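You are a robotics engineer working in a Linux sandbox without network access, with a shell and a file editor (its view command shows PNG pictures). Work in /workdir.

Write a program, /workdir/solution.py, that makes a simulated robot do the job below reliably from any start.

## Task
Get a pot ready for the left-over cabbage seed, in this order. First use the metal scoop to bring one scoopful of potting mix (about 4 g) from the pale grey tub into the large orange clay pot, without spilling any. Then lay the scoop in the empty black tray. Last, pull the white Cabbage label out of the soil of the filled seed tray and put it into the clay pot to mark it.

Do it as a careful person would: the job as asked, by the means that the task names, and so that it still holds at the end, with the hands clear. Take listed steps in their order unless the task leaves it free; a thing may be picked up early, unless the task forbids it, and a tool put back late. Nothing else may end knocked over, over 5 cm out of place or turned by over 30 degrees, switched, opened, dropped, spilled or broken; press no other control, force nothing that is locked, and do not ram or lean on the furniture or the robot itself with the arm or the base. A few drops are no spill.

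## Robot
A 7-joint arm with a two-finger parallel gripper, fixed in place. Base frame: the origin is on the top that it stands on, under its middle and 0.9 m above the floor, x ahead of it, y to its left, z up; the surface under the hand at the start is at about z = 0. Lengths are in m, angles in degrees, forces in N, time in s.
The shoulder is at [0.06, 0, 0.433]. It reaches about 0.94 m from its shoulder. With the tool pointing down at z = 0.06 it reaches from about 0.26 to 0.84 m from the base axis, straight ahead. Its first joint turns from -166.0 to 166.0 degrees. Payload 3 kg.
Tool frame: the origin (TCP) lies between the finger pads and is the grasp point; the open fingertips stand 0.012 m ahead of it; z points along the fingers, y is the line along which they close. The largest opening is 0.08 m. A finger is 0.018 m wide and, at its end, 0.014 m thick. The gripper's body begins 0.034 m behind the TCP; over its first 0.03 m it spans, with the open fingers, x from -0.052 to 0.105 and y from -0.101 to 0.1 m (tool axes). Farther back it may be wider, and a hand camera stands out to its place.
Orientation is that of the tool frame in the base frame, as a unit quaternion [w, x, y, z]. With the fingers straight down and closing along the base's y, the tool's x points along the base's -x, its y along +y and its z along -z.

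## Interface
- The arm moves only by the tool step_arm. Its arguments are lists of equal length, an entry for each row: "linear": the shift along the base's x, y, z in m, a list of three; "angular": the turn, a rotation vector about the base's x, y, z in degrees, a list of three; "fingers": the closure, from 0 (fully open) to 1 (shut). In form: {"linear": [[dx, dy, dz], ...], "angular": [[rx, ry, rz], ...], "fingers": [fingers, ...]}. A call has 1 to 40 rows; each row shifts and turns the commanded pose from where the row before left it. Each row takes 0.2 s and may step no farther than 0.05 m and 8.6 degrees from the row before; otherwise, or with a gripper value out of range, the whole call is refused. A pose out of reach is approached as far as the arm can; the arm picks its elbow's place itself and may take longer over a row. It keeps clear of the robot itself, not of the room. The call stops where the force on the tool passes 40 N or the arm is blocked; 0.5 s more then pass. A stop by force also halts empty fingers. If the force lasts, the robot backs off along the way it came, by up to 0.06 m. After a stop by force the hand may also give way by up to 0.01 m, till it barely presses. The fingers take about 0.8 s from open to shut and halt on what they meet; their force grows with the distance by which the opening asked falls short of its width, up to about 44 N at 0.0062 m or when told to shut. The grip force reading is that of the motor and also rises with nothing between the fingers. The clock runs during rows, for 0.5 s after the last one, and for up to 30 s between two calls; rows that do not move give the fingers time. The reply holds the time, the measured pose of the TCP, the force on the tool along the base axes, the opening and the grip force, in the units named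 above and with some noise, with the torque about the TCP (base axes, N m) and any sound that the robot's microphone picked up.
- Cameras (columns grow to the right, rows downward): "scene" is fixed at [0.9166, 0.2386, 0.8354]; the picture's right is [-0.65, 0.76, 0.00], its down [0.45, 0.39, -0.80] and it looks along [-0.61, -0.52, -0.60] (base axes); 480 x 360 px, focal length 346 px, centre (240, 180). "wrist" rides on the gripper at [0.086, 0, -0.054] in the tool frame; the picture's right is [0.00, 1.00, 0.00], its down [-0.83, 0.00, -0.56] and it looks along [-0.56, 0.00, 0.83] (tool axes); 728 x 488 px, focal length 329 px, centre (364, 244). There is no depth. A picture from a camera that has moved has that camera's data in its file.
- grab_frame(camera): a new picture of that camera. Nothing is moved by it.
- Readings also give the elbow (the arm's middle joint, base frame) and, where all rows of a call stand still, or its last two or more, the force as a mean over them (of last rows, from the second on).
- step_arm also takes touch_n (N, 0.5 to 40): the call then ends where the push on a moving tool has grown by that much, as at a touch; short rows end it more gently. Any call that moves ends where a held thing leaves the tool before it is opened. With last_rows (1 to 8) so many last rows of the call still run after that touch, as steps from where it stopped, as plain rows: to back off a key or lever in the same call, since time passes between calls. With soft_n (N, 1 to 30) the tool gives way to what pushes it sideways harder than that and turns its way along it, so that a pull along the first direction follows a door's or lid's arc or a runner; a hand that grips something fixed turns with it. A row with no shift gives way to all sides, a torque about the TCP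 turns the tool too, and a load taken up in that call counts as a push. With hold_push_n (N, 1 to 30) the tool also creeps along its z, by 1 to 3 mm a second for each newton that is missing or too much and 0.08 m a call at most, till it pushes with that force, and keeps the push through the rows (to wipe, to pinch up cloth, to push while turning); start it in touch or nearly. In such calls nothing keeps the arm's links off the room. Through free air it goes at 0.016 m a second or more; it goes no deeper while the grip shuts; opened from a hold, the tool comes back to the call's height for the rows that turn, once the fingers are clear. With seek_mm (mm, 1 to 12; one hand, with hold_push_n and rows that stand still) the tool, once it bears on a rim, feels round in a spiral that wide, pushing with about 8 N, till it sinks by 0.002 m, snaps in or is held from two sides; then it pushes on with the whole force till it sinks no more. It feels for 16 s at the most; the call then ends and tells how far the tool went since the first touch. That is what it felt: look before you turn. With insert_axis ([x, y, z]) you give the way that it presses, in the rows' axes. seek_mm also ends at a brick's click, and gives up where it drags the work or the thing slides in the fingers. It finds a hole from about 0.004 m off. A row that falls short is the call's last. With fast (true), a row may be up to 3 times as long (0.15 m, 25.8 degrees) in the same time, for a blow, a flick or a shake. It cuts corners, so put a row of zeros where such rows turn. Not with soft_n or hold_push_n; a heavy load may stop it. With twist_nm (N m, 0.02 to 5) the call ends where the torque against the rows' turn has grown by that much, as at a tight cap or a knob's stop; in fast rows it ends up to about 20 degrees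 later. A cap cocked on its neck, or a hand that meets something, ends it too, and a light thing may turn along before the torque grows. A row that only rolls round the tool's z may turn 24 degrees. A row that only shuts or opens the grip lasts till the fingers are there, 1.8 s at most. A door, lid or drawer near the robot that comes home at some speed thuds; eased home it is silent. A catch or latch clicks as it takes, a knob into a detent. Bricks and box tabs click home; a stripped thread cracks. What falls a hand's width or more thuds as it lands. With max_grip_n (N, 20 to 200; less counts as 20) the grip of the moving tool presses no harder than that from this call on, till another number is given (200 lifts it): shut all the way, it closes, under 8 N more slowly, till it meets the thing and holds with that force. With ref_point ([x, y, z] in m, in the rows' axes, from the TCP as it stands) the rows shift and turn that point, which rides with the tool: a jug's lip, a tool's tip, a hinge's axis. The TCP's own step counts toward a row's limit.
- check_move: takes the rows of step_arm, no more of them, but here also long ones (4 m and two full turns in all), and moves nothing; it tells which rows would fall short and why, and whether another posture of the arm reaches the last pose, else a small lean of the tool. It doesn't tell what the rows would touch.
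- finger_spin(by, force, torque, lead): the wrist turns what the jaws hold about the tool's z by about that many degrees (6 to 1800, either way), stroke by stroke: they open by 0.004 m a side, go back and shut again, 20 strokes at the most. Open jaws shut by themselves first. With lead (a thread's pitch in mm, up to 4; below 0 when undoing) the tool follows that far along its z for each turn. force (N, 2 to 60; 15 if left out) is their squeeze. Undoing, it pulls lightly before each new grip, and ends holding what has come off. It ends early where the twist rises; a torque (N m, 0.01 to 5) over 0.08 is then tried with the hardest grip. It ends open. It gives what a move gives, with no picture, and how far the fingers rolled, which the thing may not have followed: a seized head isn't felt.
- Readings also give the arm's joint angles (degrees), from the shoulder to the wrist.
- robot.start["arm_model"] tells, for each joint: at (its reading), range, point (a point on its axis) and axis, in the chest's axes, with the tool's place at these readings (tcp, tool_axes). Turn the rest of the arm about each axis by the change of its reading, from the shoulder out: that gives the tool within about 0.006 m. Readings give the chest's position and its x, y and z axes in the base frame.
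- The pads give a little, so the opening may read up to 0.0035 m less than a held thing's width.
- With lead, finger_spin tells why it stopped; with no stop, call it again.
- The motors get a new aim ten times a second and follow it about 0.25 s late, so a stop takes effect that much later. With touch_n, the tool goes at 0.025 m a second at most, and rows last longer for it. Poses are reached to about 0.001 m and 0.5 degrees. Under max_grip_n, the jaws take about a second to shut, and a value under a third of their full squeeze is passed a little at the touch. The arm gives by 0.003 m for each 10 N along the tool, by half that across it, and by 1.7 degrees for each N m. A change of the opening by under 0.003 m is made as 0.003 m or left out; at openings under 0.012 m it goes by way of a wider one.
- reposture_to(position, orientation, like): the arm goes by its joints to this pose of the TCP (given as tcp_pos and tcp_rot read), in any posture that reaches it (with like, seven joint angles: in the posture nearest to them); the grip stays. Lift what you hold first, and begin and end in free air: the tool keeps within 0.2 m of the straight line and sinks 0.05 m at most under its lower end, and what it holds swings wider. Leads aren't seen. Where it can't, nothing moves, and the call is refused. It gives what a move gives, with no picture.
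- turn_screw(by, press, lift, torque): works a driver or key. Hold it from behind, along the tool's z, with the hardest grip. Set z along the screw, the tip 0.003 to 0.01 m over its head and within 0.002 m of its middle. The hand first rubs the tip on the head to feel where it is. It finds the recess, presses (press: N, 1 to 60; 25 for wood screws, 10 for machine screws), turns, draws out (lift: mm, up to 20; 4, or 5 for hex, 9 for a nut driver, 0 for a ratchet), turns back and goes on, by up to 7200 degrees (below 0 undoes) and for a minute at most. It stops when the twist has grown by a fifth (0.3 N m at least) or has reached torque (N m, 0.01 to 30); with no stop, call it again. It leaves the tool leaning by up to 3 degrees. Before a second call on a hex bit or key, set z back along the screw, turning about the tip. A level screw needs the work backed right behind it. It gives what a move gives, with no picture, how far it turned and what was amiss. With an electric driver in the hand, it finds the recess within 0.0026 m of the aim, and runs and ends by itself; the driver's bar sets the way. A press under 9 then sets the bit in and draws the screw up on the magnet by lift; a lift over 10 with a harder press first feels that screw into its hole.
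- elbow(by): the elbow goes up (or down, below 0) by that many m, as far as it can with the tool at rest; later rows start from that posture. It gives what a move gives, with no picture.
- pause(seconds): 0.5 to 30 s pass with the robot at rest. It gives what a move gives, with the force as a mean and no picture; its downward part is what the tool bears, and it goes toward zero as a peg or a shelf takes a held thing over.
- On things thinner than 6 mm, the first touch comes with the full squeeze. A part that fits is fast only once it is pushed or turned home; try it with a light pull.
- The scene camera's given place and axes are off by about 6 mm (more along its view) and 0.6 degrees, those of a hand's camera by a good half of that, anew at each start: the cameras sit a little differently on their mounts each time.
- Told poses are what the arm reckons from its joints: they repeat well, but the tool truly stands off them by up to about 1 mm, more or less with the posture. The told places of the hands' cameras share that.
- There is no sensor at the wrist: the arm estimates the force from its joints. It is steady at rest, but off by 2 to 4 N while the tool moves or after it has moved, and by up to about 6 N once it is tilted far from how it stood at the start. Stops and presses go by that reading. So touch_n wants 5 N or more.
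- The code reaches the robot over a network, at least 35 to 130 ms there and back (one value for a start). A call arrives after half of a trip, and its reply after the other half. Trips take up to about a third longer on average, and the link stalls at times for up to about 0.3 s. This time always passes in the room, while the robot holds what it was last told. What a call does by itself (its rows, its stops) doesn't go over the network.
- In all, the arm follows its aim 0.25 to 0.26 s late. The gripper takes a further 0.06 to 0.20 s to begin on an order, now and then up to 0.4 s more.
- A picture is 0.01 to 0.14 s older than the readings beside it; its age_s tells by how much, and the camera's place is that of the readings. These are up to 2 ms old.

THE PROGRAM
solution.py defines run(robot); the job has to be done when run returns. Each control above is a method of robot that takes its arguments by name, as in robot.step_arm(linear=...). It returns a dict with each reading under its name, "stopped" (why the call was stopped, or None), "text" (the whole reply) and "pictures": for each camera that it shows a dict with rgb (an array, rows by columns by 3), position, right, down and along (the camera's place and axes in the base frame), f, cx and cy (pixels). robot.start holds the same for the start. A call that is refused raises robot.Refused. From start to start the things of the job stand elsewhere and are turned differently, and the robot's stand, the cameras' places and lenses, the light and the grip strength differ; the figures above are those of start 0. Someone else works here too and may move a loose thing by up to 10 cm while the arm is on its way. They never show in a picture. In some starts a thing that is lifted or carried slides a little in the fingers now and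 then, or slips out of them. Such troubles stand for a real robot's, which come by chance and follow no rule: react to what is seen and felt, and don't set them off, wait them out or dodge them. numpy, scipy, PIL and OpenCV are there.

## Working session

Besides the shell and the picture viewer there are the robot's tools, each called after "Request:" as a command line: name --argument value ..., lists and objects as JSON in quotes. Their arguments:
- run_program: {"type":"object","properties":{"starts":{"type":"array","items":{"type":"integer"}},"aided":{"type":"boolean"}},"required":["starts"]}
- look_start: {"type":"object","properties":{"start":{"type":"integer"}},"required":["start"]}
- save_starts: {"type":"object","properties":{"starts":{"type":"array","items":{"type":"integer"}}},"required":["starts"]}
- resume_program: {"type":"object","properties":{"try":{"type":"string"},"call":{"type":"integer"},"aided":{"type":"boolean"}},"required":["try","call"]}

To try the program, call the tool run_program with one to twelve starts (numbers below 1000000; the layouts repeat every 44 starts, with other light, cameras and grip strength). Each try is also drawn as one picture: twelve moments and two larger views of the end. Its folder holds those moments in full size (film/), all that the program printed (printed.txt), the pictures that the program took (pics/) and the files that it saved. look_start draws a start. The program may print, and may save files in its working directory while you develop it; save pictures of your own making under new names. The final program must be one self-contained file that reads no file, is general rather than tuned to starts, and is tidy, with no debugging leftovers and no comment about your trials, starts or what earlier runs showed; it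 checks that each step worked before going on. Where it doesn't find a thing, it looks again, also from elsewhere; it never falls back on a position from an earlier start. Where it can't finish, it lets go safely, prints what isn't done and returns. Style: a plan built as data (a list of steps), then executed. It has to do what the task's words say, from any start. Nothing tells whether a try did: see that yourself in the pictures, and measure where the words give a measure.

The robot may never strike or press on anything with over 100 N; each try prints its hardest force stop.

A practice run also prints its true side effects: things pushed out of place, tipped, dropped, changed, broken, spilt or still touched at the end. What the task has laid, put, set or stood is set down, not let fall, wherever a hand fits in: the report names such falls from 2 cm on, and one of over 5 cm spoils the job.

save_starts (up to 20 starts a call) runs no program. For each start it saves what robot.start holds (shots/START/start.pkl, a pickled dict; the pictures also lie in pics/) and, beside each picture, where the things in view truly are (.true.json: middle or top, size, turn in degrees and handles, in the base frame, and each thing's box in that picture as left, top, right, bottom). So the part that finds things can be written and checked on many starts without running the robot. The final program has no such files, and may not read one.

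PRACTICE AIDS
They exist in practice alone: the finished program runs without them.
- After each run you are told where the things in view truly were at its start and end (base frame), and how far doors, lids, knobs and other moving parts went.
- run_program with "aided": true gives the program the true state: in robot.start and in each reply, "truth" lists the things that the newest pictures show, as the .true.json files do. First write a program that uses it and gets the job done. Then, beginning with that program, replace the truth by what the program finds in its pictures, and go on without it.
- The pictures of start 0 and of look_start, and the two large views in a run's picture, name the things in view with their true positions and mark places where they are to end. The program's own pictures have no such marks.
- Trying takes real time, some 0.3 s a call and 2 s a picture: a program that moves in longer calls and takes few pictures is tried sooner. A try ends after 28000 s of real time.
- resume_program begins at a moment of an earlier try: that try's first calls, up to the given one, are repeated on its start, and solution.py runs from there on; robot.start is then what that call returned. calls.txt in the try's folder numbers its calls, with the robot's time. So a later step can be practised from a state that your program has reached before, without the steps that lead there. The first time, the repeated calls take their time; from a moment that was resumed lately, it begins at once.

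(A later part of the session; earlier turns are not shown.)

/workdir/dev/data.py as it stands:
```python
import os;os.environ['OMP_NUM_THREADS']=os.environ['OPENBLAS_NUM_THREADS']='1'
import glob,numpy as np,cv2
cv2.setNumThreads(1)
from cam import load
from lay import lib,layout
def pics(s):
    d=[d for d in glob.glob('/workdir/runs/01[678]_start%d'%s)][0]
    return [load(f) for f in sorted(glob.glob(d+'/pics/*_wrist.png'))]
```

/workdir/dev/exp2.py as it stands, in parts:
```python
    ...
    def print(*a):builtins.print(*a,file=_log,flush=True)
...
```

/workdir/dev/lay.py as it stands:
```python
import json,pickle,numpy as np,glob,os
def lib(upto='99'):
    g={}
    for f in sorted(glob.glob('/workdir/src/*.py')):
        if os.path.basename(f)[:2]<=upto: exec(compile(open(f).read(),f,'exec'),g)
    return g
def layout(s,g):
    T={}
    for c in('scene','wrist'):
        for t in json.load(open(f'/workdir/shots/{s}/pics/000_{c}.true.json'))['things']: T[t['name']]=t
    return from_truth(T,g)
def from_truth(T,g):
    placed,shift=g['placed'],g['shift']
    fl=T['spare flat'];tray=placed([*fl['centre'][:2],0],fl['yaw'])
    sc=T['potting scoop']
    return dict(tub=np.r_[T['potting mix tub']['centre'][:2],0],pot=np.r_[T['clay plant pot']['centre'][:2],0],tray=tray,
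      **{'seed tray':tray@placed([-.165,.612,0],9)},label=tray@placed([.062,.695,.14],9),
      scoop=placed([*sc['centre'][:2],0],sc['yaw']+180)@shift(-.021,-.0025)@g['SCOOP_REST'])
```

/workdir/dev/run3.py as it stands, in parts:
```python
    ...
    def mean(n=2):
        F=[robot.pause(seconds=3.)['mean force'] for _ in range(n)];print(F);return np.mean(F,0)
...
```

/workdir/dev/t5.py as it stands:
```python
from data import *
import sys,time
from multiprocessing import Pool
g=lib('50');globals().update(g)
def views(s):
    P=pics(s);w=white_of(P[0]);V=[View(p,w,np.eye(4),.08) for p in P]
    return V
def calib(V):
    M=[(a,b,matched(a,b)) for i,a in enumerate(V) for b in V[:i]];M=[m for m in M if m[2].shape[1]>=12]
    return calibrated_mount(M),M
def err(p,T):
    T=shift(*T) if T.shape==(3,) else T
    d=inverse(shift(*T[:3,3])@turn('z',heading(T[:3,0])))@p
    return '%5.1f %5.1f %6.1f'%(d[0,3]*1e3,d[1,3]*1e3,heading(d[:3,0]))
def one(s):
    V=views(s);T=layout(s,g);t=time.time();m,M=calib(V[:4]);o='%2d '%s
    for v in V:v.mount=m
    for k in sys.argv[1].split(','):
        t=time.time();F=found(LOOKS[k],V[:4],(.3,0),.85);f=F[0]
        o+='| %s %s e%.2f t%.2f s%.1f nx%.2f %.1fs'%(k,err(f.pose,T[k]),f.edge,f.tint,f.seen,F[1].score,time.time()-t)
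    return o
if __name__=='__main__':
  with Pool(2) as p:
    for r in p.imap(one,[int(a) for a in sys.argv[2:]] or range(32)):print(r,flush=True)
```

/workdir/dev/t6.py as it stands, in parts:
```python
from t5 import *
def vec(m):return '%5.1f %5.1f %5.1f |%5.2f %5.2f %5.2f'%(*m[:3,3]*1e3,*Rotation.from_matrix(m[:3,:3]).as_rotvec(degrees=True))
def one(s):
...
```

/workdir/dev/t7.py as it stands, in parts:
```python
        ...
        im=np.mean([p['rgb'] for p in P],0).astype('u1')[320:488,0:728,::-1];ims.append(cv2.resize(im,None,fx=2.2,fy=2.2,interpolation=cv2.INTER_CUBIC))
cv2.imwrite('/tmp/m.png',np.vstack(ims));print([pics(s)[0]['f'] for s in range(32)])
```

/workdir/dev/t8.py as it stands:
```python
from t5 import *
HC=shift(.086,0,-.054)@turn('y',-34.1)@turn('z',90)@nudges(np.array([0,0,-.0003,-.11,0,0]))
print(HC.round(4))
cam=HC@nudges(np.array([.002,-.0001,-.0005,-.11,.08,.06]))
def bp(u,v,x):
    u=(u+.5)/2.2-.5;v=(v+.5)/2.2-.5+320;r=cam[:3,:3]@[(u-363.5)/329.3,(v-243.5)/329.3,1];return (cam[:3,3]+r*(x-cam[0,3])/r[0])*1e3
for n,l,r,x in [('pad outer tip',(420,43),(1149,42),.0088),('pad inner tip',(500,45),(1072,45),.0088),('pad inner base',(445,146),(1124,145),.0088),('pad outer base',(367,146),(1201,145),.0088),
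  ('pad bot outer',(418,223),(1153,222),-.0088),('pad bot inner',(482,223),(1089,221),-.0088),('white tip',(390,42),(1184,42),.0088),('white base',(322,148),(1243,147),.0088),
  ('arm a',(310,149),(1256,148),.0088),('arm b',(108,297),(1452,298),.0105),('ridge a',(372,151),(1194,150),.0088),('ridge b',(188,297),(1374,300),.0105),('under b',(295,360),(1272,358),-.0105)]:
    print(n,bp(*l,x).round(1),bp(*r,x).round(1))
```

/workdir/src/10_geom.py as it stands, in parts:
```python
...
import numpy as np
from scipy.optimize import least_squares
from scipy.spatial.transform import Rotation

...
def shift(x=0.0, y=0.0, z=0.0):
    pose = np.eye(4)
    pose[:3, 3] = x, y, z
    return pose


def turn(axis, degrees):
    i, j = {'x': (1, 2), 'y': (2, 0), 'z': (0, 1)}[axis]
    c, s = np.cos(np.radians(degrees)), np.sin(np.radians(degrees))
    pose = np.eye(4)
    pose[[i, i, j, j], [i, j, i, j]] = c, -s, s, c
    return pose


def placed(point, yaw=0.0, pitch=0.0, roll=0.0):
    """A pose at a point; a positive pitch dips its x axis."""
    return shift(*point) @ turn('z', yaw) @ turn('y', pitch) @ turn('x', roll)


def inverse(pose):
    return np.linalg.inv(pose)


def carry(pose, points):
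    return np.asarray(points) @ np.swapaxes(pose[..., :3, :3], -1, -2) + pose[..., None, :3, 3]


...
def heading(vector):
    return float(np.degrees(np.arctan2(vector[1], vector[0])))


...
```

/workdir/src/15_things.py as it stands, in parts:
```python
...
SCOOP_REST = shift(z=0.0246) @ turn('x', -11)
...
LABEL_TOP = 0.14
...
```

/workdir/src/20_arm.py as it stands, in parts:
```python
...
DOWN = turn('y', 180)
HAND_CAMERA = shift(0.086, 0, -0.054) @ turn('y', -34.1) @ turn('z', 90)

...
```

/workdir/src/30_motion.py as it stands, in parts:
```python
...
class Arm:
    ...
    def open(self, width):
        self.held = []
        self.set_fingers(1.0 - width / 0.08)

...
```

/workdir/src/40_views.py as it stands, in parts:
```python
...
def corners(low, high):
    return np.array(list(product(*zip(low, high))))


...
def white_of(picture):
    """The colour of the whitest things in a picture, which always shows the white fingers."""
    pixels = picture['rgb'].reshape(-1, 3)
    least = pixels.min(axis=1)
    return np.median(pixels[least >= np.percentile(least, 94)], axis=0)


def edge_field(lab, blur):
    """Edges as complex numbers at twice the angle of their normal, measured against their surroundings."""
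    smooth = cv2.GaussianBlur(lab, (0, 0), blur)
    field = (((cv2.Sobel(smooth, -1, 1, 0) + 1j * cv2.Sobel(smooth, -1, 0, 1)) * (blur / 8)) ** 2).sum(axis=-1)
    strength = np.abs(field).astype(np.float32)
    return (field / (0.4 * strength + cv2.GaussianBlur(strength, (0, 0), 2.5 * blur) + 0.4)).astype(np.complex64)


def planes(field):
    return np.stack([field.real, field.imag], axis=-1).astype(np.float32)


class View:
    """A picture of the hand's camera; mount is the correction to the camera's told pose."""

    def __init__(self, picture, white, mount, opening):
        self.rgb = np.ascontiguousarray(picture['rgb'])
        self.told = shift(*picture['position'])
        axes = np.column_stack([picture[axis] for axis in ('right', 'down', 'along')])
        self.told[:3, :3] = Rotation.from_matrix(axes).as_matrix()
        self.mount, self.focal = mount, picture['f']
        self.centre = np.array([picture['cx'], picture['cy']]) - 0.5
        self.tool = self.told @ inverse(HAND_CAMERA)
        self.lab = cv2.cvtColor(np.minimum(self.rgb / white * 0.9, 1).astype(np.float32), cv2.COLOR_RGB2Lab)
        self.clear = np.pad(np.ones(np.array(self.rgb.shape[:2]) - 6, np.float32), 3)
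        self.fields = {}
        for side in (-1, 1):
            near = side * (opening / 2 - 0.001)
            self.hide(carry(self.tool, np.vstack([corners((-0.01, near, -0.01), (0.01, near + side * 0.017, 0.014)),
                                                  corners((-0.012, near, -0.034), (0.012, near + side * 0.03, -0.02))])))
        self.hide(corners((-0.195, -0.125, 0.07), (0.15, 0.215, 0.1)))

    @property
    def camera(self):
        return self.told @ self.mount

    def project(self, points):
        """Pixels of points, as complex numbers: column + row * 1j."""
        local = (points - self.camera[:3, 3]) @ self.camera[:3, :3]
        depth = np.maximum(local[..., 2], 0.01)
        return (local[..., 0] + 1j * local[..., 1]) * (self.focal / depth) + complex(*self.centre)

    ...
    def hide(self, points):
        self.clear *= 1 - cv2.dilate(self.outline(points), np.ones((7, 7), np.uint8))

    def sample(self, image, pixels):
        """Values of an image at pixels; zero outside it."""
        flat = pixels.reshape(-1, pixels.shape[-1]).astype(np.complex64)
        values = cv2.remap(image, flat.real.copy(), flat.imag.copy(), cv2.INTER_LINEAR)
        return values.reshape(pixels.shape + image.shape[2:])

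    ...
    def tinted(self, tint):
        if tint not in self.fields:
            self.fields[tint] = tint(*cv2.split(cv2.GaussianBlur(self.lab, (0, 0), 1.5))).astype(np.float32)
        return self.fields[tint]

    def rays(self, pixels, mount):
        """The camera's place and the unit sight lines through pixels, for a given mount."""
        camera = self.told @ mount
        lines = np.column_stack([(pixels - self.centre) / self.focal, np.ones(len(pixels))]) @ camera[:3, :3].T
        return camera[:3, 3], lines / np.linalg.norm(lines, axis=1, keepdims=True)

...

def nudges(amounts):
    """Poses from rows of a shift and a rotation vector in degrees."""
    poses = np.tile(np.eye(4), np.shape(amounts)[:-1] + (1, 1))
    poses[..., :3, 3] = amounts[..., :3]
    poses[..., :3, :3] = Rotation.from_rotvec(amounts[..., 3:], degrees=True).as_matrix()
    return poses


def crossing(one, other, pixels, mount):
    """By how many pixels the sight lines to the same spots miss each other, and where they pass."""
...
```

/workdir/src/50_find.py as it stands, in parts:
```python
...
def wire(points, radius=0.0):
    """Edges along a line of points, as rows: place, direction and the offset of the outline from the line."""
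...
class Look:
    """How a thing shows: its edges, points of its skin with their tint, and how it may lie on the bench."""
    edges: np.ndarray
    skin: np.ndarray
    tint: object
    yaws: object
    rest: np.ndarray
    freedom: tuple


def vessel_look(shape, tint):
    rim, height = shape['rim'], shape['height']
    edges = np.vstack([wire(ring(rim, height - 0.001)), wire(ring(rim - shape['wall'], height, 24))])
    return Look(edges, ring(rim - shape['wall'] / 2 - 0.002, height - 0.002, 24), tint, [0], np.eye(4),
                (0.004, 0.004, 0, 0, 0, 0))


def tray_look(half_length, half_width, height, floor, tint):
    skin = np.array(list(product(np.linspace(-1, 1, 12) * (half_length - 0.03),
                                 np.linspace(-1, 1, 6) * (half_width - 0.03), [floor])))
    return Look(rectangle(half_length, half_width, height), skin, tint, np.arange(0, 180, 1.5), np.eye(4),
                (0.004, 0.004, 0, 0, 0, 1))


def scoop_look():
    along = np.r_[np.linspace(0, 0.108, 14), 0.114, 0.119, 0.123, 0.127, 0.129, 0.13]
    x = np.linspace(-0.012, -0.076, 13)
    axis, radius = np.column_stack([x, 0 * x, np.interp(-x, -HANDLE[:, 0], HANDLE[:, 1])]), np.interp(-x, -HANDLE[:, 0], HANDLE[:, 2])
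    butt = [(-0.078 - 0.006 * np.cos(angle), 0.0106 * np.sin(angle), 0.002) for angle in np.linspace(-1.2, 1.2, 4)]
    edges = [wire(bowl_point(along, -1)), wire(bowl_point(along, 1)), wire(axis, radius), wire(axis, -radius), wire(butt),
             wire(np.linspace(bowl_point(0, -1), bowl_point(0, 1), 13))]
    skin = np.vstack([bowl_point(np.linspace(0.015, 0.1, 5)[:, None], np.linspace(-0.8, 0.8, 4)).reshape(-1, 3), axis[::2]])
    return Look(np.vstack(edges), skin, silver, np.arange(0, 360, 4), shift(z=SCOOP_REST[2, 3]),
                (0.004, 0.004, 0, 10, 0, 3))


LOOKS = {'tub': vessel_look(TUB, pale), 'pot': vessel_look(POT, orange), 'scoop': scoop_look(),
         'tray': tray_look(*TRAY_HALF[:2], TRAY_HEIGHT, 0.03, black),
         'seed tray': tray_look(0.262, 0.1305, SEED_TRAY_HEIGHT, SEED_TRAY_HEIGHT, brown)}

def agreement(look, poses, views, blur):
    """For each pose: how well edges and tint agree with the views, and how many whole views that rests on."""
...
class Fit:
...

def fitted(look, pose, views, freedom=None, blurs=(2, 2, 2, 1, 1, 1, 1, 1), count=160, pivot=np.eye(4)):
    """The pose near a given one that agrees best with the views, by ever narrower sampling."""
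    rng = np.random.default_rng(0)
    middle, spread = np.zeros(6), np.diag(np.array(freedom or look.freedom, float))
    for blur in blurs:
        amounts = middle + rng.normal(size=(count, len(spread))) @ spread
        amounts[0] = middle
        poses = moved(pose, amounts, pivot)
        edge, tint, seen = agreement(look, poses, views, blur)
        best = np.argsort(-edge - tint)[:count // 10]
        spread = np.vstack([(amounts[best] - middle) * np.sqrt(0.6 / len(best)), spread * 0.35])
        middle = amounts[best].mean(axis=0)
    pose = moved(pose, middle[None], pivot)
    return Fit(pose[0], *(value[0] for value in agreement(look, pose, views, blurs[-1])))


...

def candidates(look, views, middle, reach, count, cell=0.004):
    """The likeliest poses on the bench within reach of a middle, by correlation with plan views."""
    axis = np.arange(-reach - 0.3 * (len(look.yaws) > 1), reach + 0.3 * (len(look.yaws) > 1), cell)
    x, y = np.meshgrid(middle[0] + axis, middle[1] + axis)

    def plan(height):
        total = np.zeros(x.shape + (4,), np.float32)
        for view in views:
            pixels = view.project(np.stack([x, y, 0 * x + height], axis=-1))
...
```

```bash
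cd /workdir && python - <<'E'
s=open('src/50_find.py').read()
a=s.index('def fitted(');b=s.index('def candidates(')
s=s[:a]+'''def fitted(look, pose, views, freedom=None, frame=None, blurs=(2, 2, 2, 1, 1, 1, 1, 1), count=160):
    """The pose near a given one that agrees best with the views; it is free to shift and turn in a frame."""
    if frame is None:
        frame = placed(pose[:3, 3], heading(pose[:3, 0]))
    rng = np.random.default_rng(0)
    middle, spread = np.zeros(6), np.diag(np.array(freedom or look.freedom, float))
    for blur in blurs:
        amounts = middle + rng.normal(size=(count, len(spread))) @ spread
        amounts[0] = middle
        edge, tint, _ = agreement(look, frame @ nudges(amounts) @ inverse(frame) @ pose, views, blur)
        best = amounts[np.argsort(-edge - tint)[:count // 10]]
        spread = np.vstack([(best - middle) * np.sqrt(0.6 / len(best)), spread * 0.35])
        middle = best.mean(axis=0)
    pose = frame @ nudges(middle) @ inverse(frame) @ pose
    return Fit(pose, *(value[0] for value in agreement(look, pose[None], views, blurs[-1])))


'''+s[b:]
open('src/50_find.py','w').write(s)
s=open('src/20_arm.py').read()
s=s.replace("HAND_CAMERA = shift(0.086, 0, -0.054) @ turn('y', -34.1) @ turn('z', 90)","HAND_CAMERA = shift(0.0862, 0, -0.0542) @ turn('y', -34.2) @ turn('z', 90)")
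open('src/20_arm.py','w').write(s)
E
cd dev && cat > t9.py <<'E'
from t5 import *
import pickle
LINES=np.array([[(8.8,48.6,-5),(8.8,48.6,7.5)],[(8,47.8,-5.3),(-8,48,-5.3)],[(-8.8,40.5,-5.2),(-8.8,47.5,-5.2)],[(5,42,12.2),(5,54,12.2)],[(8.8,53.5,-5),(8.8,53.2,7.5)],
 [(8.8,55,-6.2),(10.5,64.5,-22.3)],[(8.8,47.6,-6.1),(10.5,56.8,-22.4)],[(-8.8,48,-5.3),(-10.5,56.2,-19.9)]])*1e-3
def flook(L):
    e=np.vstack([wire(np.linspace(a*[1,sd,1],b*[1,sd,1],9)) for a,b in L for sd in(-1,1)])
    return Look(e,np.array([[.0088,.05,0]]),lambda l,a,b:0*l,[0],np.eye(4),None)
def vec(m):return np.r_[m[:3,3]*1e3,Rotation.from_matrix(m[:3,:3]).as_rotvec(degrees=True)]
def fview(s,n):
    P=pics(s);p=dict(P[1]);p['rgb']=np.mean([q['rgb'] for q in P[:n]],0);v=View(p,white_of(P[0]),np.eye(4),.08);v.clear=np.pad(np.ones((482,722),'f4'),3);return v
def one(s):
    V=views(s);m,M=calib(V);o=[vec(m)]
    for n,fr in((1,(.004,.004,.004,0,0,0)),(4,(.004,.004,.004,0,0,0)),(4,(.004,.004,.004,.3,.3,.3))):
        v=fview(s,n);f=fitted(flook(LINES),v.tool,[v],fr,v.told,(8,8,4,4,4,2,2,2,1,1,1,1,1,1),300)
        o.append(np.r_[vec(inverse(v.told)@v.tool@inverse(f.pose)@v.told),f.edge])
    return o
if __name__=='__main__':
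  with Pool(2) as p:R=p.map(one,range(32))
  np.set_printoptions(suppress=True,linewidth=200,precision=2)
  for s,r in enumerate(R[:12]):print(s,r[0],r[1][[0,1,2,6]],r[2][[0,1,2,6]],r[3])
  A=[np.array([r[i] for r in R]) for i in range(4)];pickle.dump(A,open('/tmp/A.pkl','wb'))
  for i in(1,2,3):print(A[i].mean(0),A[i].std(0),'diff',(A[i][:,:6]-A[0]).mean(0),(A[i][:,:6]-A[0]).std(0),A[i][:,6].min())
  print(A[0].mean(0),A[0].std(0),abs(A[1]-A[2]).max(0))
E
python t9.py
```

```text
0 [ 2.02 -0.12 -0.47 -0.11  0.08  0.06] [ 2.02  0.24 -0.3   0.88] [ 2.04  0.25 -0.28  0.9 ] [ 1.98 -0.55  0.23 -0.52  0.04  0.02  0.93]
1 [ 1.73  0.58 -3.62  0.19  0.08 -0.13] [ 1.94  0.48 -2.61  0.8 ] [ 1.93  0.5  -2.55  0.84] [ 2.34  0.16 -2.34 -0.21 -0.16  0.09  0.85]
2 [-0.04  0.79 -2.4   0.26  0.02 -0.2 ] [ 0.09 -0.13 -0.99  0.8 ] [ 0.08 -0.11 -0.95  0.89] [ 0.08 -0.6  -0.66 -0.33 -0.1  -0.17  0.94]
3 [-3.01  0.12 -0.05  0.11  0.07  0.17] [-3.14 -0.16  3.24  0.84] [-3.1  -0.13  3.32  0.89] [-3.67 -0.49  3.62 -0.25  0.31 -0.03  0.92]
4 [-1.38  2.83 -0.22  0.58 -0.08 -0.23] [-2.14  1.26  0.53  0.81] [-2.14  1.21  0.66  0.89] [-2.    1.28  0.63  0.03 -0.12 -0.07  0.92]
5 [-1.46  2.69 -1.34  0.3  -0.06  0.05] [-2.16  1.75  2.48  0.83] [-2.17  1.75  2.49  0.89] [-1.5   1.68  2.52 -0.06 -0.26  0.18  0.89]
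6 [-1.82 -1.73 -4.11  0.23  0.01 -0.38] [-1.86 -2.29 -5.55  0.71] [-1.9  -2.27 -5.52  0.79] [-2.08 -2.67 -5.3  -0.25 -0.12 -0.33  0.88]
7 [-0.32 -0.52 -2.31 -0.22 -0.06  0.22] [-0.42 -0.38 -2.43  0.76] [-0.38 -0.4  -2.4   0.88] [-0.42 -1.6  -1.68 -0.79  0.09  0.1   0.94]
8 [ 0.42  1.42  1.36 -0.14 -0.06 -0.08] [0.62 1.77 2.57 0.88] [0.63 1.79 2.58 0.9 ] [ 1.21  1.06  3.07 -0.5  -0.26  0.12  0.92]
9 [ 0.57 -3.51  0.68  0.06 -0.34  0.29] [ 0.95 -1.2   1.82  0.84] [ 0.97 -1.21  1.81  0.86] [ 1.7  -1.96  2.32 -0.5  -0.24  0.25  0.89]
10 [ 1.25 -0.35  6.96 -0.29 -0.02  0.07] [ 1.4  -0.38  9.71  0.82] [ 1.4  -0.36  9.77  0.88] [ 0.72 -1.03 10.19 -0.49  0.35 -0.07  0.92]
11 [ 0.09 -0.53 -1.37  0.12 -0.   -0.09] [-0.82 -0.64  1.71  0.85] [-0.83 -0.64  1.7   0.94] [-0.66 -0.9   1.84 -0.18 -0.1  -0.01  0.94]
[-0.47 -0.36  1.64  0.   -0.    0.    0.79] [1.97 1.31 4.02 0.   0.   0.   0.07] diff [-0.15 -0.23  1.74 -0.08  0.04  0.02] [0.48 0.93 1.41 0.17 0.19 0.22] 0.5859332928549889
[-0.46 -0.36  1.67  0.   -0.    0.    0.85] [1.98 1.33 4.03 0.   0.   0.   0.07] diff [-0.15 -0.23  1.77 -0.08  0.04  0.02] [0.48 0.94 1.38 0.17 0.19 0.22] 0.6612516486126444
[-0.44 -0.92  1.97 -0.38 -0.03 -0.03  0.91] [2.15 1.4  3.96 0.22 0.19 0.21 0.03] diff [-0.12 -0.79  2.08 -0.46  0.01 -0.02] [0.5  0.88 1.31 0.15 0.18 0.13] 0.8148642022798197
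[-0.32 -0.14 -0.1   0.08 -0.04 -0.02] [2.05 1.5  3.33 0.17 0.19 0.22] [0.19 0.22 0.34 0.   0.   0.   0.2 ]
```

```bash
cd /workdir/dev && sed -i 's/\[.002,-.0001,-.0005,-.11,.08,.06\]/[.0022,.0003,-.0021,-.11,.05,.04]/' t8.py && python t8.py | tail -13
```

```text
pad outer tip [  8.8 -48.9   8.4] [ 8.8 49.2  8.4]
pad inner tip [  8.8 -38.    8. ] [ 8.8 38.7  7.9]
pad inner base [  8.8 -39.4  -6.7] [ 8.8 40.3 -6.6]
pad outer base [  8.8 -48.6  -6.7] [ 8.8 49.3 -6.6]
pad bot outer [ -8.8 -47.9  -6.5] [-8.8 48.6 -6.5]
pad bot inner [ -8.8 -39.5  -6.5] [-8.8 40.2 -6.3]
white tip [  8.8 -53.    8.5] [ 8.8 53.9  8.4]
white base [  8.8 -53.7  -6.9] [ 8.8 54.1 -6.9]
arm a [  8.8 -55.1  -7. ] [ 8.8 55.6 -7. ]
arm b [ 10.5 -64.7 -23.6] [ 10.5  65.2 -23.8]
ridge a [  8.8 -47.7  -7.3] [ 8.8 48.2 -7.3]
ridge b [ 10.5 -57.  -23.6] [ 10.5  57.5 -24. ]
under b [-10.5 -56.2 -21.3] [-10.5  56.9 -21.2]
```

```bash
cd /workdir && python - <<'E'
s=open('src/40_views.py').read()
a=s.index('    def rays(');b=s.index('def nudges(')
s=s[:a].rstrip()+'\n\n\n'
s=s.replace('''        self.clear = np.pad(np.ones(np.array(self.rgb.shape[:2]) - 6, np.float32), 3)
        self.fields = {}
        for side in (-1, 1):''','''        self.clear = np.pad(np.ones(np.array(self.rgb.shape[:2]) - 6, np.float32), 3)
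        self.fields = {}

    def hide_robot(self, opening):
        for side in (-1, 1):''').replace("def __init__(self, picture, white, mount, opening):","def __init__(self, picture, white, mount):")
s=s.replace("        self.hide(corners((-0.195, -0.125, 0.07), (0.15, 0.215, 0.1)))\n","        self.hide(corners((-0.195, -0.125, 0.07), (0.15, 0.215, 0.1)))\n        return self\n")
open('src/40_views.py','w').write(s)
s=open('src/10_geom.py').read()
s=s.replace('''def inverse(pose):''','''def nudges(amounts):
    """Poses from rows of a shift and a rotation vector in degrees."""
    poses = np.tile(np.eye(4), np.shape(amounts)[:-1] + (1, 1))
    poses[..., :3, 3] = amounts[..., :3]
    poses[..., :3, :3] = Rotation.from_rotvec(amounts[..., 3:], degrees=True).as_matrix()
    return poses


def inverse(pose):''').replace("from scipy.optimize import least_squares\n","")
open('src/10_geom.py','w').write(s)
s=open('src/50_find.py').read()
a=s.index('def candidates(')
s=s[:a]+'''def candidates(look, views, area, reach, count, cell=0.004):
    """The likeliest poses within reach (x, y) of an area's middle, by correlation with plan views."""
    places = carry(look.rest, np.vstack([look.edges[:, :3], look.skin]))
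    normals = look.edges[:, 3:6] @ look.rest[:3, :3].T @ [1j, -1, 0]
    spots = places @ [1, 1j, 0] + np.pad(normals * look.edges[:, 6], (0, len(look.skin)))
    heights = np.round(places[:, 2] / 0.008) * 0.008
    pad, half = int(np.abs(spots).max() / cell) + 1, (np.array(reach) / cell).astype(int)
    x, y = np.meshgrid(*(np.arange(-size, size + 1) * cell for size in half + pad))

    def plan(height):
        total = np.zeros(x.shape + (4,), np.float32)
        for view in views:
            pixels = view.project(carry(area, np.dstack([x, y, 0 * x + height])))
            edges = cv2.GaussianBlur(planes(edge_field(view.sample(view.lab, pixels), 0.7)), (0, 0), 0.7)
            clear = cv2.erode(view.sample(view.clear, pixels), None)
            total += np.dstack([edges, view.sample(view.tinted(look.tint), pixels), 0 * x + 1]) * clear[..., None]
        return cv2.split(total / (total[..., 3:] + 0.3))

    plans = {height: plan(height) for height in np.unique(heights)}
    best, best_yaw = np.full((2, *x[pad:-pad, pad:-pad].shape), -np.inf)
    for yaw in look.yaws:
        spin = np.exp(1j * np.radians(yaw))
        score = np.zeros(best.shape, np.float32)
        for i, (spot, height) in enumerate(zip(np.round(spots * spin / cell) + pad * (1 + 1j), heights)):
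            window = tuple(slice(int(first), int(first) + size) for first, size in zip((spot.imag, spot.real), best.shape))
            if i < len(normals):
                weight = (normals[i] * spin) ** 2 / len(normals)
                score += plans[height][0][window] * float(weight.real) + plans[height][1][window] * float(weight.imag)
            else:
                score += plans[height][2][window] * (0.6 / len(look.skin))
        best_yaw[score > best] = yaw
        best = np.maximum(best, score)
    peaks = np.argwhere(best == cv2.dilate(best, np.ones((7, 7))))
    return [area @ placed((*(peak[::-1] - half) * cell, 0), best_yaw[tuple(peak)]) @ look.rest
            for peak in peaks[np.argsort(-best[tuple(peaks.T)])[:count]]]


def found(look, views, area, reach, count=4):
    return sorted((fitted(look, pose, views) for pose in candidates(look, views, area, reach, count)),
                  key=lambda fit: -fit.score)


def camera_mount(view):
    """The correction to the camera's told pose, from where the open fingers show in a picture."""
    lines = np.array([  # edges of one finger in the tool frame (mm)
        [(8.8, 49, -6.2), (8.8, 49, 6.5)], [(8, 48.1, -6.5), (-8, 48.3, -6.5)], [(-8.8, 40.8, -6.4), (-8.8, 47.8, -6.4)],
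        [(5, 42, 11.1), (5, 54, 11.1)], [(8.8, 53.9, -6.2), (8.8, 53.5, 6.5)], [(8.8, 55.4, -7.1), (10.5, 65, -23.7)],
        [(8.8, 48, -7.3), (10.5, 57.2, -23.8)], [(-8.8, 48.3, -6.5), (-10.5, 56.5, -21.2)]]) / 1000
    edges = np.vstack([wire(np.linspace(*line * [1, side, 1], 9)) for line in lines for side in (-1, 1)])
    look = Look(edges, np.array([(0.0088, side * 0.045, 0) for side in (-1, 1)]), black, (0.003, 0.003, 0.005, 0, 0, 0.2))
    fit = fitted(look, view.tool, [view], frame=view.told, blurs=(8, 8, 4, 4, 4, 2, 2, 2, 1, 1, 1, 1), count=400)
    return inverse(view.told) @ view.tool @ inverse(fit.pose) @ view.told if fit.edge > 0.4 else np.eye(4)


'''
s=s.replace('''    yaws: object
    rest: np.ndarray
    freedom: tuple
''','''    freedom: tuple
    yaws: tuple = (0,)
    rest: np.ndarray = None
''')
s=s.replace('''tint, [0], np.eye(4),
                (0.004, 0.004, 0, 0, 0, 0))''','''tint,
                (0.004, 0.004, 0, 0, 0, 0), (0,), np.eye(4))''')
s=s.replace('''tint, np.arange(0, 180, 1.5), np.eye(4),
                (0.004, 0.004, 0, 0, 0, 1))''','''tint,
                (0.004, 0.004, 0, 0, 0, 1), np.arange(0, 180, 1.5), np.eye(4))''')
s=s.replace('''silver, np.arange(0, 360, 4), shift(z=SCOOP_REST[2, 3]),
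                (0.004, 0.004, 0, 10, 0, 3))
''','''silver,
                (0.004, 0.004, 0, 10, 0, 3), np.arange(0, 360, 4), shift(z=SCOOP_REST[2, 3]))


def label_look():
    lines = [((0, -0.009, 0), (0, 0.009, 0))] + [((0, y, -0.003), (0, y, -0.052)) for y in (-0.012, 0.012)]
    skin = np.array(list(product([0], (-0.007, 0, 0.007), np.linspace(-0.006, -0.052, 6))))
    return Look(np.vstack([wire(np.linspace(*line, 11)) for line in lines]), skin, pale,
                (0.003, 0.003, 0, 0, 0, 15), np.arange(0, 180, 15), shift(z=LABEL_TOP))
''')
s=s.replace("'scoop': scoop_look(),","'scoop': scoop_look(), 'label': label_look(),")
open('src/50_find.py','w').write(s)
E
cat > dev/t5.py <<'E'
from data import *
import sys,time
from multiprocessing import Pool
g=lib('50');globals().update(g)
def views(s,P=None):
    P=P or pics(s);w=white_of(P[0]);m=camera_mount(View(P[0],w,np.eye(4)));return [View(p,w,m).hide_robot(.08) for p in P]
def err(p,T,sym=360):
    T=shift(*T) if T.shape==(3,) else T
    d=inverse(shift(*T[:3,3])@turn('z',heading(T[:3,0])))@p
    return '%5.1f %5.1f %5.1f'%(d[0,3]*1e3,d[1,3]*1e3,(heading(d[:3,0])+sym/2)%sym-sym/2)
def draw(v,look,pose,im=None,col=(0,255,0),z=1):
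    im=cv2.resize(v.rgb[...,::-1].astype('u1'),None,fx=z,fy=z,interpolation=cv2.INTER_CUBIC) if im is None else im
    pl=carry(pose,look.edges[:,:3]);p=v.project(pl);n=(v.project(pl+look.edges[:,3:6]@pose[:3,:3].T*.001)-p)*1j;n/=abs(n)+1e-9
    p=p+n*look.edges[:,6]*v.focal/((pl-v.camera[:3,3])@v.camera[:3,2])
    for q in p:cv2.circle(im,(int(((q.real+.5)*z-.5)*16),int(((q.imag+.5)*z-.5)*16)),16,col,-1,cv2.LINE_AA,4)
    return im
def cut(im,p,z,h=200):
    im=np.pad(im,((h,h),(h,h),(0,0)));x,y=int(np.clip(p.real*z,0,im.shape[1]-2*h)),int(np.clip(p.imag*z,0,im.shape[0]-2*h));return im[y:y+2*h,x:x+2*h]
def sheet(ims,cols,out='/tmp/m.png'):
    ims=list(ims)
    while len(ims)%cols:ims.append(ims[0]*0)
    cv2.imwrite(out,np.vstack([np.hstack(ims[i:i+cols]) for i in range(0,len(ims),cols)]))
def one(s):
    V=views(s);T=layout(s,g);o='%2d'%s;S={}
    for k in sys.argv[1].split(','):
        F=found(LOOKS[k],V[:4],shift(.3),(.65,.95)) if k!='label' else found(LOOKS[k],V[:4],S['seed tray'],(.26,.13),8);f=F[0];S[k]=f.pose
        o+='|%s e%.2f t%.2f s%.1f n%5.2f'%(err(f.pose,T[k],360 if k=='scoop' else 180),f.edge,f.tint,f.seen,F[1].score-f.score)
    return o
if __name__=='__main__':
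  with Pool(2) as p:
    for r in p.imap(one,[int(a) for a in sys.argv[2:]] or range(32)):print(r,flush=True)
E
cd dev && time python t5.py "tub,pot,scoop,tray,seed tray,label" 2>&1 | tail -40
```

```text
 0| -1.0  -0.6   0.0 e0.61 t0.91 s3.7 n-0.32|  0.1   0.4   0.0 e0.62 t0.99 s1.5 n-0.56|  0.3  -0.7   0.9 e0.83 t0.96 s2.7 n-0.44| -0.1  -0.8   0.0 e1.02 t0.93 s2.5 n-0.21| -0.0  -2.6   0.0 e0.90 t0.78 s2.5 n-0.28|  1.2  -0.1   5.2 e0.90 t0.98 s2.0 n-0.90
 1|  0.7   4.8   0.0 e0.56 t0.96 s2.4 n-0.30|  2.1   0.1   0.0 e0.70 t0.99 s1.7 n-1.11|  1.6   1.3   0.7 e0.76 t0.95 s2.9 n-0.35|  1.2   2.3   0.0 e0.89 t0.93 s1.5 n-0.13|  0.0  -0.1  -0.0 e0.85 t0.83 s3.0 n-0.27|  6.9  -5.7 -47.1 e0.69 t0.98 s1.0 n-0.12
 2|  4.1   1.8   0.0 e0.66 t0.89 s2.4 n-0.34| 10.8  -0.6   0.0 e0.52 t0.97 s2.3 n-0.97| -2.8  -0.4  -0.1 e0.82 t0.93 s3.4 n-0.36|  3.9   2.0   0.1 e0.87 t0.96 s1.6 n-0.16|  8.9  -0.4   0.3 e0.75 t0.80 s3.1 n-0.20| -1.8   6.6 -22.8 e0.99 t0.88 s1.0 n-0.98
 3|  1.0  -0.9   0.0 e0.62 t0.88 s4.0 n-0.32|  2.0  -2.0   0.0 e0.59 t0.99 s2.2 n-1.09| -3.4   1.3   0.3 e0.95 t0.98 s2.0 n-0.54|  1.7  -1.0  -0.3 e0.92 t0.91 s2.8 n-0.17|  2.9  -2.9   0.3 e0.79 t0.82 s2.0 n-0.20| -0.4   3.2 -21.6 e0.90 t0.79 s1.0 n-0.49
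 4|  4.6  -0.5   0.0 e0.60 t0.87 s2.6 n-0.49|  9.4   8.7   0.0 e0.51 t0.95 s1.7 n-0.00|  1.9  -2.0   1.4 e0.66 t0.85 s1.9 n-0.20|  5.7   3.9  -0.2 e0.67 t0.93 s3.0 n-0.21|  5.1   0.7   0.1 e0.95 t0.73 s0.9 n-0.25|-181.5  99.2  18.1 e0.41 t0.72 s1.0 n-0.10
 5|  1.6   4.5   0.0 e0.58 t0.96 s2.9 n-0.34| 10.0   4.0   0.0 e0.54 t0.98 s2.5 n-0.01| -0.0   4.4   0.1 e0.83 t0.98 s3.7 n-0.40|  3.4   2.6   0.2 e0.76 t0.93 s1.8 n-0.30|  1.2   0.1   0.4 e0.72 t0.81 s3.2 n-0.19| -0.1   9.2 -20.9 e0.93 t0.89 s1.0 n-0.41
 6|  2.1   5.1   0.0 e0.60 t0.94 s2.5 n-0.39|  3.6   1.4   0.0 e0.64 t0.99 s2.0 n-1.13| -3.0  -0.7   0.4 e0.76 t0.95 s3.2 n-0.38|  2.7   3.1  -0.0 e0.90 t0.91 s1.7 n-0.30|  1.2  -0.6   0.1 e0.78 t0.80 s2.9 n-0.28|  5.3   2.3   3.4 e0.79 t0.99 s2.0 n-0.88
 7| -0.9   1.3   0.0 e0.64 t0.97 s3.3 n-0.49| -0.1  -0.5   0.0 e0.70 t0.99 s2.3 n-1.26| -1.7   0.0   0.3 e0.84 t0.98 s2.0 n-0.41| -0.6   0.3   0.1 e1.09 t0.94 s2.3 n-0.53| -0.8  -0.3   0.1 e0.90 t0.77 s2.9 n-0.20|  1.3   2.1   5.8 e0.92 t0.99 s2.1 n-1.26
 8|  1.4  -0.4   0.0 e0.60 t0.93 s3.7 n-0.32| -2.6   0.1   0.0 e0.67 t0.99 s1.6 n-1.36| -2.2   0.7   0.1 e0.71 t0.97 s1.4 n-0.25|  0.4  -0.9  -0.2 e0.98 t0.93 s1.7 n-0.25|  1.6  -2.7  -0.1 e0.88 t0.80 s2.8 n-0.26| -0.2 -15.8 -48.3 e0.84 t0.79 s1.0 n-0.39
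 9| -2.9   4.6   0.0 e0.57 t0.94 s4.0 n-0.50| -5.7   4.0   0.0 e0.69 t0.98 s0.9 n-1.29| -4.9   0.8  -0.2 e0.72 t0.99 s1.9 n-0.27|  0.3   3.4   0.3 e0.82 t0.92 s3.2 n-0.22| -3.4   2.5   0.2 e0.77 t0.84 s1.7 n-0.21| -1.3   4.8  10.4 e0.97 t0.98 s1.5 n-0.64
10|  0.2   1.2   0.0 e0.61 t0.90 s3.6 n-0.45| -3.4   2.0   0.0 e0.71 t0.99 s2.6 n-1.24| -0.3  -3.3   0.7 e0.83 t0.93 s2.4 n-0.47| -3.0   0.7   0.1 e1.00 t0.94 s3.0 n-0.47| -3.8  -0.8   0.1 e0.78 t0.79 s2.1 n-0.20| -2.4   1.9   8.6 e0.95 t0.94 s1.6 n-1.02
11|  2.4   2.7   0.0 e0.58 t0.96 s2.6 n-0.32|  2.5   0.3   0.0 e0.61 t0.99 s1.9 n-1.20| -5.2   1.3   1.2 e0.83 t0.92 s1.7 n-0.33|  2.2   2.4   0.0 e0.95 t0.91 s1.4 n-0.33|  0.6   1.8   0.1 e0.84 t0.76 s3.3 n-0.29|  3.4   4.4   8.5 e0.88 t0.99 s2.7 n-1.03
12|  3.9  -3.5   0.0 e0.65 t0.85 s3.2 n-0.36| 11.6  -2.3   0.0 e0.55 t0.98 s1.4 n-1.11| -3.2   0.6  -0.6 e0.68 t0.93 s3.1 n-0.26|  1.4  -1.0  -0.1 e0.97 t0.93 s3.3 n-0.33|  1.9  -2.8   0.3 e0.84 t0.77 s2.1 n-0.35|  5.2  -5.2 -27.7 e0.62 t0.95 s1.6 n-0.17
13|  1.9   5.7   0.0 e0.65 t0.82 s3.2 n-0.37|  1.7   8.2   0.0 e0.54 t0.99 s2.6 n-1.15| -3.8  -3.4   0.9 e0.80 t0.96 s2.4 n-0.46|  3.1   4.6  -0.1 e0.68 t0.95 s3.0 n-0.18| -3.6   3.6   0.3 e0.82 t0.80 s1.8 n-0.25| -0.1   7.4   9.1 e0.81 t0.95 s1.8 n-0.99
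14|  1.6   3.0   0.0 e0.58 t0.99 s2.6 n-0.38|  2.6   0.7   0.0 e0.59 t0.98 s1.1 n-1.16|  1.6  -1.5   0.7 e0.73 t0.89 s1.8 n-0.21|  1.8   3.1   0.2 e1.02 t0.92 s1.2 n-0.14| -0.8   1.1   0.1 e0.91 t0.73 s3.2 n-0.29|  0.4   4.0   9.2 e0.85 t0.99 s2.0 n-0.67
15|  5.5  -2.1   0.0 e0.64 t0.93 s2.4 n-0.50|  1.6  -0.2   0.0 e0.53 t0.99 s2.6 n-0.00|-34.6 -603.6 120.3 e0.32 t0.99 s2.2 n-0.01|  1.4   3.8  -0.2 e0.85 t0.95 s3.0 n-0.19|  6.0   2.9  -0.2 e0.81 t0.90 s1.6 n-0.17|  4.3   1.9  -9.9 e0.67 t0.82 s2.0 n-0.73
16|  4.4  -1.5   0.0 e0.57 t0.99 s2.3 n-0.34|  1.4  -0.1   0.0 e0.65 t0.99 s1.4 n-1.02| -1.4  -1.3   0.5 e0.80 t0.96 s3.2 n-0.39|  3.7   3.7  -0.0 e0.94 t0.91 s1.2 n-0.16|  8.7   1.7  -0.0 e0.80 t0.81 s3.0 n-0.22|  7.7   6.7   9.4 e0.83 t0.98 s1.0 n-0.09
17|  0.4  -1.9   0.0 e0.61 t0.94 s3.0 n-0.47|  0.5  -3.8   0.0 e0.62 t0.98 s1.3 n-1.20| -1.5   2.5   0.4 e0.86 t0.95 s2.2 n-0.47| -0.1  -2.2  -0.2 e1.03 t0.92 s3.6 n-0.34|  1.5   5.2  -0.1 e0.71 t0.98 s1.5 n-0.26|  0.9 -15.4 -48.2 e0.76 t0.70 s1.0 n-0.56
18|  0.7   1.0   0.0 e0.66 t0.83 s2.8 n-0.49|  1.5  -1.1   0.0 e0.62 t0.99 s1.4 n-0.21| -2.0   1.9  -0.2 e0.79 t0.98 s2.1 n-0.38|  0.1  -1.4  -0.2 e0.92 t0.91 s3.3 n-0.36|  2.0  -1.9  -0.3 e0.84 t0.79 s1.1 n-0.32|-267.7 105.5  11.3 e0.26 t0.72 s1.0 n-0.02
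19|  0.0   2.3   0.0 e0.66 t0.83 s3.8 n-0.34| -0.5   0.9   0.0 e0.63 t0.99 s2.2 n-1.07| -2.1   2.4  -0.9 e0.76 t0.99 s2.1 n-0.47| -0.3   1.1   0.2 e1.04 t0.93 s2.9 n-0.30| -1.0  -0.4   0.1 e0.88 t0.81 s2.2 n-0.27| -5.2   4.1 -23.1 e0.87 t0.83 s1.4 n-1.04
20|  2.2  -2.3   0.0 e0.55 t0.92 s2.8 n-0.32|  3.0  -3.6   0.0 e0.65 t0.99 s2.4 n-1.01|  0.6   1.9  -0.2 e0.85 t0.98 s3.6 n-0.39|  1.8  -3.0  -0.2 e1.00 t0.94 s1.7 n-0.28|  2.8  -2.1  -0.3 e0.77 t0.81 s2.9 n-0.28|  3.1  -1.5   8.6 e0.75 t0.99 s2.0 n-0.76
21|  6.2   0.1   0.0 e0.59 t0.87 s3.7 n-0.30|  3.9   2.8   0.0 e0.52 t0.98 s3.0 n-1.19|555.8 -82.4  -6.9 e0.35 t0.99 s4.0 n-0.05|  4.5   4.4   0.1 e0.79 t0.99 s2.7 n-0.16| -2.6   3.9   0.0 e0.83 t0.65 s2.5 n-0.15| -1.3   4.2  -4.1 e0.53 t0.98 s2.0 n-0.29
22| -1.1   3.8   0.0 e0.68 t0.84 s3.0 n-0.61| -0.0  10.4   0.0 e0.58 t0.98 s1.2 n-0.32|  1.0  -0.0   0.0 e0.88 t0.80 s1.2 n-0.34|  1.3   3.0   0.6 e0.84 t0.93 s3.4 n-0.27| -2.4  11.5   0.5 e0.67 t0.97 s1.2 n-0.31| -0.1   7.7   6.1 e0.94 t0.97 s1.0 n-1.14
23| -1.1   4.1   0.0 e0.61 t0.90 s3.0 n-0.44|  6.4   6.3   0.0 e0.54 t0.97 s0.9 n-0.26|  1.5   2.3  -0.1 e0.89 t0.86 s3.0 n-0.51|  0.3   3.5   0.3 e0.92 t0.94 s3.6 n-0.29| -1.9  11.3   0.3 e0.62 t0.98 s1.3 n-0.28|  0.3   5.3   9.7 e0.93 t0.98 s1.0 n-0.75
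24|  1.7  -2.0   0.0 e0.63 t0.81 s3.9 n-0.29| -0.6  -0.9   0.0 e0.65 t0.99 s1.7 n-1.18|-124.4 -42.9 -98.5 e0.35 t0.99 s1.9 n-0.07|  1.6  -0.0   0.1 e0.88 t0.89 s2.2 n-0.14|  0.5  -1.5   0.1 e0.90 t0.69 s2.5 n-0.26|  3.3   3.5   8.7 e0.76 t0.98 s1.0 n-0.22
25|  1.0   3.8   0.0 e0.59 t0.97 s2.5 n-0.34| -0.8  -0.3   0.0 e0.59 t0.98 s1.0 n-1.11| -0.3   0.7   0.5 e0.87 t0.97 s2.9 n-0.45|  1.5   1.3  -0.0 e0.95 t0.96 s1.1 n-0.18| -0.3  -0.1  -0.0 e0.78 t0.77 s3.2 n-0.23|  2.0   1.8   7.7 e0.89 t0.99 s2.0 n-1.21
26|  5.2   3.9   0.0 e0.60 t0.93 s3.0 n-0.30|  6.5   1.4   0.0 e0.59 t0.99 s1.3 n-1.11| -5.1  -0.1  -0.0 e0.91 t0.95 s2.7 n-0.48|  3.4   6.2   0.2 e1.03 t0.91 s1.2 n-0.13| -0.2   3.2   0.3 e0.90 t0.78 s3.1 n-0.24|  6.6   5.2 -12.5 e0.82 t0.98 s1.0 n-0.29
27| -0.0   0.2   0.0 e0.56 t0.90 s3.6 n-0.34|  1.1   1.3   0.0 e0.58 t0.99 s3.5 n-1.26|  0.4   0.7  -1.2 e0.78 t0.92 s1.9 n-0.33| -0.5   1.6  -0.0 e1.02 t0.92 s2.8 n-0.19| -0.6   0.6   0.1 e0.95 t0.77 s2.5 n-0.25|  1.8   5.4   5.1 e0.82 t0.91 s2.2 n-1.00
28|  1.8  -0.3   0.0 e0.57 t0.94 s3.0 n-0.38|  5.6  -4.0   0.0 e0.60 t0.99 s2.5 n-1.11| -0.9   3.8   0.2 e0.86 t0.98 s3.6 n-0.44|  2.6  -2.0  -0.1 e0.91 t0.96 s1.8 n-0.24|  3.3   5.2  -0.2 e0.57 t0.96 s2.8 n-0.24|  5.3   0.4   8.1 e0.97 t0.99 s1.6 n-1.25
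29|  0.3  -1.3   0.0 e0.61 t0.91 s3.2 n-0.32|  2.7  -3.2   0.0 e0.68 t0.99 s2.1 n-1.20|  1.2   1.3  -0.4 e0.90 t0.94 s3.3 n-0.50|  1.6  -1.9  -0.1 e1.03 t0.96 s2.4 n-0.32|  1.4  -2.4  -0.2 e0.70 t0.81 s2.9 n-0.16|  1.8 -12.6 -55.1 e0.76 t0.86 s2.0 n-0.96
30| -1.4  -2.5   0.0 e0.56 t0.95 s4.0 n-0.29| -1.6  -3.4   0.0 e0.63 t0.99 s2.5 n-1.18| -3.6   0.4   0.1 e0.75 t0.81 s3.1 n-0.16| -1.1  -3.0   0.0 e0.91 t0.89 s2.8 n-0.17| -0.1  -4.2   0.1 e0.87 t0.74 s2.1 n-0.25| -0.2  -1.8   6.5 e0.92 t0.98 s1.2 n-1.02
31| -2.2   0.7   0.0 e0.55 t0.97 s3.1 n-0.30| -2.5  -1.3   0.0 e0.64 t0.99 s1.7 n-1.14| -1.3  -0.7   0.1 e0.80 t0.93 s2.4 n-0.33| -0.6  -2.7  -0.0 e1.02 t0.93 s1.6 n-0.37| -0.6  -3.0  -0.0 e0.82 t0.78 s3.2 n-0.24|  1.0  -1.2   8.1 e0.96 t0.99 s2.0 n-1.16
real	1m53.119s
user	3m40.640s
sys	0m2.935s
```

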